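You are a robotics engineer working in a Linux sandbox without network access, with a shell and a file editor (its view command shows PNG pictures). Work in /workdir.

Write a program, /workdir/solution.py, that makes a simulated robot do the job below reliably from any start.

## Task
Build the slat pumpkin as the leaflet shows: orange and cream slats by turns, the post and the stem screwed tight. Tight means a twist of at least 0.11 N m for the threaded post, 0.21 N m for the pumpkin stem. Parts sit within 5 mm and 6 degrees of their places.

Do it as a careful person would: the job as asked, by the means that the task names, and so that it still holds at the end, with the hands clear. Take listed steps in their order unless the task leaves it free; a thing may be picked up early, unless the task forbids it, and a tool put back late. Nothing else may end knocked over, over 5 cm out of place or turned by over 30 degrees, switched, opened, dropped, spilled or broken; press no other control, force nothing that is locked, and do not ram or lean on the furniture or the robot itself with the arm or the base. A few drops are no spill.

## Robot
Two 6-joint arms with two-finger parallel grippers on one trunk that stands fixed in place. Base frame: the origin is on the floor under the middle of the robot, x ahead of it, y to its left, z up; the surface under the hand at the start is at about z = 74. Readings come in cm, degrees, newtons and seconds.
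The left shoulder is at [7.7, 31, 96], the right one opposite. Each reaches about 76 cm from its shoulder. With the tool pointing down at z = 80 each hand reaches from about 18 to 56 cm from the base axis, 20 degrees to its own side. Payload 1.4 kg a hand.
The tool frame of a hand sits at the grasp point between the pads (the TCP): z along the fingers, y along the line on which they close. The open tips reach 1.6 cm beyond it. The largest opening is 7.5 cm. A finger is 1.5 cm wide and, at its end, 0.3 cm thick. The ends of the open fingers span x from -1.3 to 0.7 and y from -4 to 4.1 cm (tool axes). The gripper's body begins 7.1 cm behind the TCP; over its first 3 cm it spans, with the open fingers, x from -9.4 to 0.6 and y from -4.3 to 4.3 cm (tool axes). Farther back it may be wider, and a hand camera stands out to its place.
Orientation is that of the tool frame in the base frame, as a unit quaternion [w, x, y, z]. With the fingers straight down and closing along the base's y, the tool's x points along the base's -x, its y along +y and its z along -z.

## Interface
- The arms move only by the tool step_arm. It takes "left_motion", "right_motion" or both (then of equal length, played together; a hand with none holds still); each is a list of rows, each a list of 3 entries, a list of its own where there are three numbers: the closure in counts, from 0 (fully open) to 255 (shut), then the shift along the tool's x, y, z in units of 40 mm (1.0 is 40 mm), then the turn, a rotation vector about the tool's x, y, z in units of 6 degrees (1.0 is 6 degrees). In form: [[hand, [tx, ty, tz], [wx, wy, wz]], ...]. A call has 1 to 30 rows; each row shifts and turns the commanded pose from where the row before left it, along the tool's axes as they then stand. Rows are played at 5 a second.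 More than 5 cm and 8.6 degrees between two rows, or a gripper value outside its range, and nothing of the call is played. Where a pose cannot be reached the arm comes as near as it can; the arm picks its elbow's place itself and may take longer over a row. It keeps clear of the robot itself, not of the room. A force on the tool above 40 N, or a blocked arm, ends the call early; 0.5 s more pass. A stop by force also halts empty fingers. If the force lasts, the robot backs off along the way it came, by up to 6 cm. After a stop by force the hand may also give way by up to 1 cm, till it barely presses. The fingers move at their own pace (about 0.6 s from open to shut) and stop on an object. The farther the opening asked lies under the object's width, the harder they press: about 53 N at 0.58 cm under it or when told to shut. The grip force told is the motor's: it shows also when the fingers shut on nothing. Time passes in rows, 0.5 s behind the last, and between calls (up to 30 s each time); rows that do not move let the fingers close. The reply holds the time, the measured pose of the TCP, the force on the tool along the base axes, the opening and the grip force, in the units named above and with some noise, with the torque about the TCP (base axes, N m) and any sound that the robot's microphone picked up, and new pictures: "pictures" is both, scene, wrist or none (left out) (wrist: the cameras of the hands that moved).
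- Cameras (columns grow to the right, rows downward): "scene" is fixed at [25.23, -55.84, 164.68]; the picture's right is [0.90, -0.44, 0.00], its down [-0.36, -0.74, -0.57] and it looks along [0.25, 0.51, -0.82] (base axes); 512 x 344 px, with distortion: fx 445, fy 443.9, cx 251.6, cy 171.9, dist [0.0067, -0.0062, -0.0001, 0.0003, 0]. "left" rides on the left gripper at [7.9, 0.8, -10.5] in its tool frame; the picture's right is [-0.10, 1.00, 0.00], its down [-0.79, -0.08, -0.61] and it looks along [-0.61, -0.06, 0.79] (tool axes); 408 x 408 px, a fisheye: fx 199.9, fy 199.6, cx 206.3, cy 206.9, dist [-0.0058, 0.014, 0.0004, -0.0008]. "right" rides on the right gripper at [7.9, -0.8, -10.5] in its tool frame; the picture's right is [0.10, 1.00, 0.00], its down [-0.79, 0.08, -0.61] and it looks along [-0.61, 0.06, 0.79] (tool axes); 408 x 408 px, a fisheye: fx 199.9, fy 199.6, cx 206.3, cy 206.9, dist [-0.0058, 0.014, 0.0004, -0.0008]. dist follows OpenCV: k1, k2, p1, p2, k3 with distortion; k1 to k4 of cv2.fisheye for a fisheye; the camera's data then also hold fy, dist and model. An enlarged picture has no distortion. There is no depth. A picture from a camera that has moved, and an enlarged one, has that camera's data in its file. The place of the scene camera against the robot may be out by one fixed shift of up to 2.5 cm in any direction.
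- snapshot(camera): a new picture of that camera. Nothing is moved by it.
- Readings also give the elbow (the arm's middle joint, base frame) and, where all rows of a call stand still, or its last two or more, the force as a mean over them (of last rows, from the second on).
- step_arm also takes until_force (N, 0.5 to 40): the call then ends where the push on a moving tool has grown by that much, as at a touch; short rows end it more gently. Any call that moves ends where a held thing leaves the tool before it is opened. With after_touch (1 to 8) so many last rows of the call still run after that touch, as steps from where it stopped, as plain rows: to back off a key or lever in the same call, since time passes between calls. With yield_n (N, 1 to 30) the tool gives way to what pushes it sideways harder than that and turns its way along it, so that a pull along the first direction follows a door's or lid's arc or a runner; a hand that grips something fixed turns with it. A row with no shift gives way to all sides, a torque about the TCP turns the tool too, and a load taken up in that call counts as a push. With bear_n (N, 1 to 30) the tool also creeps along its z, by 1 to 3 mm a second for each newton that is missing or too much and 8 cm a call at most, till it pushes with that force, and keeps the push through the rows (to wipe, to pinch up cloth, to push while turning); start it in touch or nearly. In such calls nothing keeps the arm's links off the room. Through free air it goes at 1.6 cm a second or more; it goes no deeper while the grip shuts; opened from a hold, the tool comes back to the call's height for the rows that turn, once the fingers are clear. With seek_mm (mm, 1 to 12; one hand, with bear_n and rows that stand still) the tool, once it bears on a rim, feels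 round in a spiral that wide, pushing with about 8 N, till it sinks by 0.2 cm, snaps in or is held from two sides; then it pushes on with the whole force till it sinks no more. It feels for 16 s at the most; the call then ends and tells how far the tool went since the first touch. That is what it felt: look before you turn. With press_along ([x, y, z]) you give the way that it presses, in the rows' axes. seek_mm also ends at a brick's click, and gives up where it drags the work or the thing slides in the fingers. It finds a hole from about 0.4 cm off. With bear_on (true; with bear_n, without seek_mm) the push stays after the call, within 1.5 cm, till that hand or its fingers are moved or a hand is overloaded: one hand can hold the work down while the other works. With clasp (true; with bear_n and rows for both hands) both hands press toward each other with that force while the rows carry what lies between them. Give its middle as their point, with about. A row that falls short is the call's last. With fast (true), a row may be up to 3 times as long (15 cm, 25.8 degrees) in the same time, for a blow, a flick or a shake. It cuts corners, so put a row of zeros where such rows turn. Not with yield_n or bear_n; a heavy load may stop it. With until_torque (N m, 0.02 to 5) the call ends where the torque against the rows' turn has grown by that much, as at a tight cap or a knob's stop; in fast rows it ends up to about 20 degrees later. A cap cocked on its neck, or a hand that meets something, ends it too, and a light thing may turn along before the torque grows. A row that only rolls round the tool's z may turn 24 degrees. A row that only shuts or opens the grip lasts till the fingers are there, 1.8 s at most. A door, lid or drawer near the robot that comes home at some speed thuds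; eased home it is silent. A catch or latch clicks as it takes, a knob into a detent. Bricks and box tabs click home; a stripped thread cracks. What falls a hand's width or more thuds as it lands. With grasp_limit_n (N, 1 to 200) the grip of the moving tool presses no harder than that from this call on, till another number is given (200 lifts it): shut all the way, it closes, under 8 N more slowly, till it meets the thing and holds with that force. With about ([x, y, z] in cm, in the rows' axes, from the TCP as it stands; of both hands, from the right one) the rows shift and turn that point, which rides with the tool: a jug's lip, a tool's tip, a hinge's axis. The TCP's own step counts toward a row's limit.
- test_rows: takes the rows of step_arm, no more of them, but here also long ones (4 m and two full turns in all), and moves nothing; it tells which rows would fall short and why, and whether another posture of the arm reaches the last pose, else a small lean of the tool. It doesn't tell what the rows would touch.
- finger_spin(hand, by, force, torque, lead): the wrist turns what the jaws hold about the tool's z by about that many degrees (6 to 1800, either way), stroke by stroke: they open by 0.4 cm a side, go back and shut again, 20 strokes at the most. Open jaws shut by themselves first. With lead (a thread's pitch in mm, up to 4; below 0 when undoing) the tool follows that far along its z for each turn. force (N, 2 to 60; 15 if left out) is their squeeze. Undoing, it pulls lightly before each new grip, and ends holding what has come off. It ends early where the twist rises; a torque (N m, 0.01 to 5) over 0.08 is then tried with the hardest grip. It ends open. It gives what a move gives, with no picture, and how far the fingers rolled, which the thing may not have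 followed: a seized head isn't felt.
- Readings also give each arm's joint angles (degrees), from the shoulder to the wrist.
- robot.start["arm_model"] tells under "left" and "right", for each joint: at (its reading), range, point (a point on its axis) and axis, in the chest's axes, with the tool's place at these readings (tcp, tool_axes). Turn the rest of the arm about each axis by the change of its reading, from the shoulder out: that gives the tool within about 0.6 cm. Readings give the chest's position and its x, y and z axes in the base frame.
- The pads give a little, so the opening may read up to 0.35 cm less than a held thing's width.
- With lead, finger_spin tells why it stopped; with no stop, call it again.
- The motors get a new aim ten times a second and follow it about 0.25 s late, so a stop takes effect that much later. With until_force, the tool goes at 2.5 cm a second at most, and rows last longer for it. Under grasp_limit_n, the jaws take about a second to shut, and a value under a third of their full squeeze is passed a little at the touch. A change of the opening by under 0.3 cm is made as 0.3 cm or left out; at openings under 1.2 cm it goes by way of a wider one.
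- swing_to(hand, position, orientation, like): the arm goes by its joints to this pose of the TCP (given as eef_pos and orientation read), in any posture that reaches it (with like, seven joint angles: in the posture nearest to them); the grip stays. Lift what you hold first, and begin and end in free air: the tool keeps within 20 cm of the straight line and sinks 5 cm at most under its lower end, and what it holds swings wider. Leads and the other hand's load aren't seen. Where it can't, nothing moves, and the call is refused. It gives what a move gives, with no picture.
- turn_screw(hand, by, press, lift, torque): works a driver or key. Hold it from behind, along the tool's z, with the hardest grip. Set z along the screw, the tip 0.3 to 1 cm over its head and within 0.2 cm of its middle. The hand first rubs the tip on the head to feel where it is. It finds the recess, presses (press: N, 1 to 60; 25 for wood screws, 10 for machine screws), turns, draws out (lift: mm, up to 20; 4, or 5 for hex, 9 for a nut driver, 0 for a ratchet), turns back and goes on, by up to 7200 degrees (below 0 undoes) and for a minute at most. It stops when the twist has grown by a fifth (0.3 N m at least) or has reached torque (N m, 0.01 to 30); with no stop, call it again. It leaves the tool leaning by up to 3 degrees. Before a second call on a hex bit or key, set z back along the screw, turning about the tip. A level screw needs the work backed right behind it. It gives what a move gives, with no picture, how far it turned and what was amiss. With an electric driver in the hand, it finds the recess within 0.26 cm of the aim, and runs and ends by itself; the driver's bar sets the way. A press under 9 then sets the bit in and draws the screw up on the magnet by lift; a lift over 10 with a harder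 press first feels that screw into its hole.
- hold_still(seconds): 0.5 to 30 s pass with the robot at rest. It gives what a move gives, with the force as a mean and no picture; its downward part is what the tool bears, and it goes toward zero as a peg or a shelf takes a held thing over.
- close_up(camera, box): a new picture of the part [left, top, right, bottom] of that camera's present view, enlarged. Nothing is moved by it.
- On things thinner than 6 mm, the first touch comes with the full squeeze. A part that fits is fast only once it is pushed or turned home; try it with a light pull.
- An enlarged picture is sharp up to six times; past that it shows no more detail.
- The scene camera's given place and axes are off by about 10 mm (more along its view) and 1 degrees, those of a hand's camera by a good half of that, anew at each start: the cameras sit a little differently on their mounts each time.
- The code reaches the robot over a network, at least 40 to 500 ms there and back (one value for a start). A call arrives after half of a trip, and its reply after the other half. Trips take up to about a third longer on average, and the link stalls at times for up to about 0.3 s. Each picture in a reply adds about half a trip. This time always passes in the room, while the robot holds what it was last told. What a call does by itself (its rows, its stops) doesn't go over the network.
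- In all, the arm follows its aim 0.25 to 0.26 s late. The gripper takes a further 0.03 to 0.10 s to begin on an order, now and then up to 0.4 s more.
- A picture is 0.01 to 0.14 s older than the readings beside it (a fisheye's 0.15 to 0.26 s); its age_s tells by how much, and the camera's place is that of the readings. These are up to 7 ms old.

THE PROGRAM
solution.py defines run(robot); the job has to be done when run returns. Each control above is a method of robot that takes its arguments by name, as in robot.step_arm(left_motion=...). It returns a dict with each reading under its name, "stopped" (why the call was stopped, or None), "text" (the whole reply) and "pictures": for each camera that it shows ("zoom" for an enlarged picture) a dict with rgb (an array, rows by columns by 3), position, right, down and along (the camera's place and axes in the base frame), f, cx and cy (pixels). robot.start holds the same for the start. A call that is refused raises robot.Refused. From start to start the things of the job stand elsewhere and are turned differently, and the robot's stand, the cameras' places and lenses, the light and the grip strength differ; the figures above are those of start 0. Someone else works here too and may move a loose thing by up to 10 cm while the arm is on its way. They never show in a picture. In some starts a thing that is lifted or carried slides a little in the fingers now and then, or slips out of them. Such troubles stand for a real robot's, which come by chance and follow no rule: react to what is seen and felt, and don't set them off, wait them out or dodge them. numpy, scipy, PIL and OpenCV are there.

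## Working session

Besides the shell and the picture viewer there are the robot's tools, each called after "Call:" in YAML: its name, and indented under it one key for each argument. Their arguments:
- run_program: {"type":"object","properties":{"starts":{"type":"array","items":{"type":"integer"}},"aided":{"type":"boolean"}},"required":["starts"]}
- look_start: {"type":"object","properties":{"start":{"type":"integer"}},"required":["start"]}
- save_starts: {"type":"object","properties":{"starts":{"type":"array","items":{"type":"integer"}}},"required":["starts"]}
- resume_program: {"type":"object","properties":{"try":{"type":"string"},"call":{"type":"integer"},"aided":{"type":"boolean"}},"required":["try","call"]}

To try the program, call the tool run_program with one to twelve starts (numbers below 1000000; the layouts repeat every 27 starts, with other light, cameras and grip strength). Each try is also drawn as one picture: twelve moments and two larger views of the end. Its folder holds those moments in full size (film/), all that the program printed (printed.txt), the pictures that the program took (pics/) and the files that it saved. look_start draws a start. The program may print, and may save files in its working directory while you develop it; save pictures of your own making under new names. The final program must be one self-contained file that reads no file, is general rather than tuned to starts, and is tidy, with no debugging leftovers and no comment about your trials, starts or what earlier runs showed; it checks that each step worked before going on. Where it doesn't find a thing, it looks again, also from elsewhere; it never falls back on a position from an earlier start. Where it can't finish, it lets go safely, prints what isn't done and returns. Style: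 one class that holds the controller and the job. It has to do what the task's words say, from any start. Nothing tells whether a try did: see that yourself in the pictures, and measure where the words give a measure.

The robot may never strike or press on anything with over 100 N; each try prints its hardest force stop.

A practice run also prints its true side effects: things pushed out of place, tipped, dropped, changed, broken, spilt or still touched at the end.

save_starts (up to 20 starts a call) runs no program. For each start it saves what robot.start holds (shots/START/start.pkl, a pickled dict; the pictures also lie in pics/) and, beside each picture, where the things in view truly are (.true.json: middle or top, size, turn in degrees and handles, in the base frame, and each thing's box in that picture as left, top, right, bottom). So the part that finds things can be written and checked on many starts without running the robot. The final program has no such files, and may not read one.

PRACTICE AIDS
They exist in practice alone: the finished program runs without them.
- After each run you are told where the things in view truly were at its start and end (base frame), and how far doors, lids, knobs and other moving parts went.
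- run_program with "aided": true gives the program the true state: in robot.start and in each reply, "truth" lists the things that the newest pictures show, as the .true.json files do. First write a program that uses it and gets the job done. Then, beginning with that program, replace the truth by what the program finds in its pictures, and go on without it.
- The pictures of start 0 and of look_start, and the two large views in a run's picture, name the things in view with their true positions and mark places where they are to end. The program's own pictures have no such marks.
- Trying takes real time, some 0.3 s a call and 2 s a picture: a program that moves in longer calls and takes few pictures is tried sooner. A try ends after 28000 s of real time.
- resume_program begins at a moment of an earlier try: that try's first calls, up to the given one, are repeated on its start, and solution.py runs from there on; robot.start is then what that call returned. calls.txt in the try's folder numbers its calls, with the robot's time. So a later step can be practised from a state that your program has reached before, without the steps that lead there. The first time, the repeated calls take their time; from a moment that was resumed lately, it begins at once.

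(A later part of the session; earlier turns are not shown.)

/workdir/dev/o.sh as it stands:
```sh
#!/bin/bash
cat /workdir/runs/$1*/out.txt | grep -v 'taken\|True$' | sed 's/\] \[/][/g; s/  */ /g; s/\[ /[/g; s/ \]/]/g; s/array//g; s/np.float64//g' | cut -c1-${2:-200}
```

Call:
resume_program:
  try: "024_start3"
  call: 740
  aided: true

```text
start 3: the program ran to its end; ended at 1512 s after 112 calls; force stops 0; side effects: pk crown is still touched; picture: runs/026_start3/film.png
truly, at the start (base frame, cm): slotted disc middle [49.1, -3.8, 75.8], turned -23.0 degrees; orange pumpkin slat middle [50.5, 28.7, 81.7], turned 0.0 degrees; cream pumpkin slat middle [50.5, 24.6, 81.7], turned 0.0 degrees; orange pumpkin slat middle [50.5, -26.4, 81.7], turned 0.0 degrees; cream pumpkin slat middle [50.5, 16.4, 81.7], turned 0.0 degrees; orange pumpkin slat middle [50.5, 20.5, 81.7], turned 0.0 degrees; cream pumpkin slat middle [50.5, -22.3, 81.7], turned 0.0 degrees; orange pumpkin slat middle [50.5, 12.3, 81.7], turned 0.0 degrees; cream pumpkin slat middle [50.5, -38.7, 81.7], turned 0.0 degrees; orange pumpkin slat middle [50.5, -34.6, 81.7], turned 0.0 degrees; cream pumpkin slat middle [50.5, -30.5, 81.7], turned 0.0 degrees; leaf cap middle [63.0, -24.6, 75.1], turned -63.0 degrees; threaded post middle [62.5, 15.0, 82.2], turned -90.0 degrees; pumpkin stem middle [65.1, -13.3, 76.4], turned -94.0 degrees; bow tie joiner middle [45.5, 41.9, 75.6], turned -90.0 degrees; bow tie joiner middle [45.5, 48.3, 75.6], turned -90.0 degrees
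truly, at the end (base frame, cm): slotted disc middle [33.3, -1.9, 75.8], turned -49.0 degrees; orange pumpkin slat middle [28.5, -3.9, 82.1], turned -156.0 degrees; cream pumpkin slat middle [30.7, -6.3, 82.1], turned -121.0 degrees; orange pumpkin slat middle [29.9, 2.0, 82.1], turned 132.0 degrees; cream pumpkin slat middle [38.1, 0.2, 82.1], turned 23.0 degrees; orange pumpkin slat middle [33.8, -7.0, 82.1], turned -84.0 degrees; cream pumpkin slat middle [28.2, -0.7, 82.1], turned 168.0 degrees; orange pumpkin slat middle [36.0, 2.6, 82.1], turned 59.0 degrees; cream pumpkin slat middle [36.8, -5.8, 82.1], turned -48.0 degrees; orange pumpkin slat middle [38.4, -3.0, 82.1], turned -12.0 degrees; cream pumpkin slat middle [32.8, 3.4, 82.1], turned 95.0 degrees; leaf cap middle [33.4, -2.1, 91.9], turned 25.0 degrees; threaded post middle [33.3, -1.8, 84.1], turned -115.0 degrees; pumpkin stem middle [65.1, -13.3, 76.4], turned -94.0 degrees; bow tie joiner middle [45.5, 41.9, 75.6], turned -90.0 degrees; bow tie joiner middle [45.5, 48.3, 75.6], turned -90.0 degrees
```

```bash
cd /workdir/dev; ./o.sh 026 300
```

```text
[745 1312] A [0. 0.][-0.18 0.04 -0.1] [-2.4, -0.9, 7.4]
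[749 1319] A [0. 0.][-0.07 0.05 -0.99] IN [-0.7, 0.0, 0.4]
[753 1325] A [0. 0.][0.02 -0.07 -1.16] IN [0.0, -0.4, 1.6]
[757 1332] A [0.2 0.][0.05 -0.08 -1.08] IN [-0.2, 0.0, 1.2]
[761 1338] A [0.2 0.][0.27 -0.1 -0.08] [1.3, 0.2, 8.0]
[765 1345] A [0. 0.2][-0.05 0.11 -0.95] IN [-0.9, -1.1, 1.3]
[769 1351] A [0. 0.2][0. 0.08 -0.67] IN [0.3, -0.4, 2.8]
[773 1358] A [-0.2 0.][-0.03 -0.03 -0.83] IN [0.4, 0.5, 1.9]
[777 1365] A [-0.2 0.][-0.18 -0.03 -0.08] [0.2, 0.8, 7.9]
[781 1371] A [0. -0.2][-0.09 -0.28 -0.08] [-0.3, 1.2, 7.3]
[785 1378] A [0. -0.2][0.1 -0.21 -0.83] IN [0.4, 0.5, 1.5]
[788 1384] B [0. 0.][-0.07 -0.05 -0.86] IN [0.1, 0.6, 1.5]
[791 1390] B [0. 0.][-0.06 -0.07 -0.96] IN [-1.1, 0.7, 1.1]
[794 1396] B [0. 0.][-0.06 -0.08 -0.92] IN [0.1, -0.9, 1.6]
[797 1402] B [0.2 0.][0.13 -0.14 -0.99] IN [-0.3, -0.3, 1.7]
[800 1408] B [0.2 0.][0.09 -0.13 -1.07] IN [0.3, -1.1, 1.5]
[803 1414] B [0. 0.2][-0.04 0.06 -0.93] IN [-1.0, -0.4, 2.2]
[806 1420] B [0. 0.2][-0.06 0.01 -1.] IN [-0.2, -0.2, 2.5]
[809 1426] B [-0.2 0.][-0.22 -0.22 -0.04] [1.7, 1.2, 10.1]
[812 1432] B [-0.2 0.][-0.16 0.01 -0.04] [0.5, -1.1, 1.8]
[815 1438] B [0. -0.2][-0.03 -0.18 -0.05] [-0.7, -0.3, 2.3]
[818 1443] B [0. -0.2][-0.09 -0.21 -0.06] [0.3, 1.5, 10.1]
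[821 1449] C [0. 0.][-0.13 -0.1 -0.06] [-0.4, 0.1, 2.8]
[824 1456] C [0. 0.][0.02 -0.07 -0.93] IN [-0.6, 0.6, 1.6]
[827 1462] C [0. 0.][0.02 -0.07 -1.] IN [-0.7, 0.9, 1.4]
[830 1468] C [0.2 0.][0.26 -0.12 0.] [-1.4, 0.8, 8.1]
[833 1474] C [0.2 0.][0.28 0.01 -0.] [0.3, 2.0, 9.8]
[836 1480] C [0. 0.2][-0.06 0.26 0.01] [0.8, 1.8, 10.4]
[839 1486] C [0. 0.2][0.06 0.09 -0.97] IN [-0.9, 0.0, 1.5]
[842 1493] C [-0.2 0.][-0.07 0.04 -0.94] IN [-0.4, 0.2, 1.7]
[845 1499] C [-0.2 0.][-0.17 -0. -0.03] [0.2, 1.3, 8.8]
[848 1505] C [0. -0.2][0.06 -0.06 -0.84] IN [-0.1, 0.6, 1.8]
[851 1511] C [0. -0.2][0.14 -0.23 -0.] [0.0, 2.3, 9.1]
[852 1511] T slotted disc [33.3, -1.9, 75.8] -49.0 0 [74.0, 77.6] {}
[852 1511] T leaf cap [33.4, -2.1, 91.9] 25.0 4 [90.3, 93.5] {}
```

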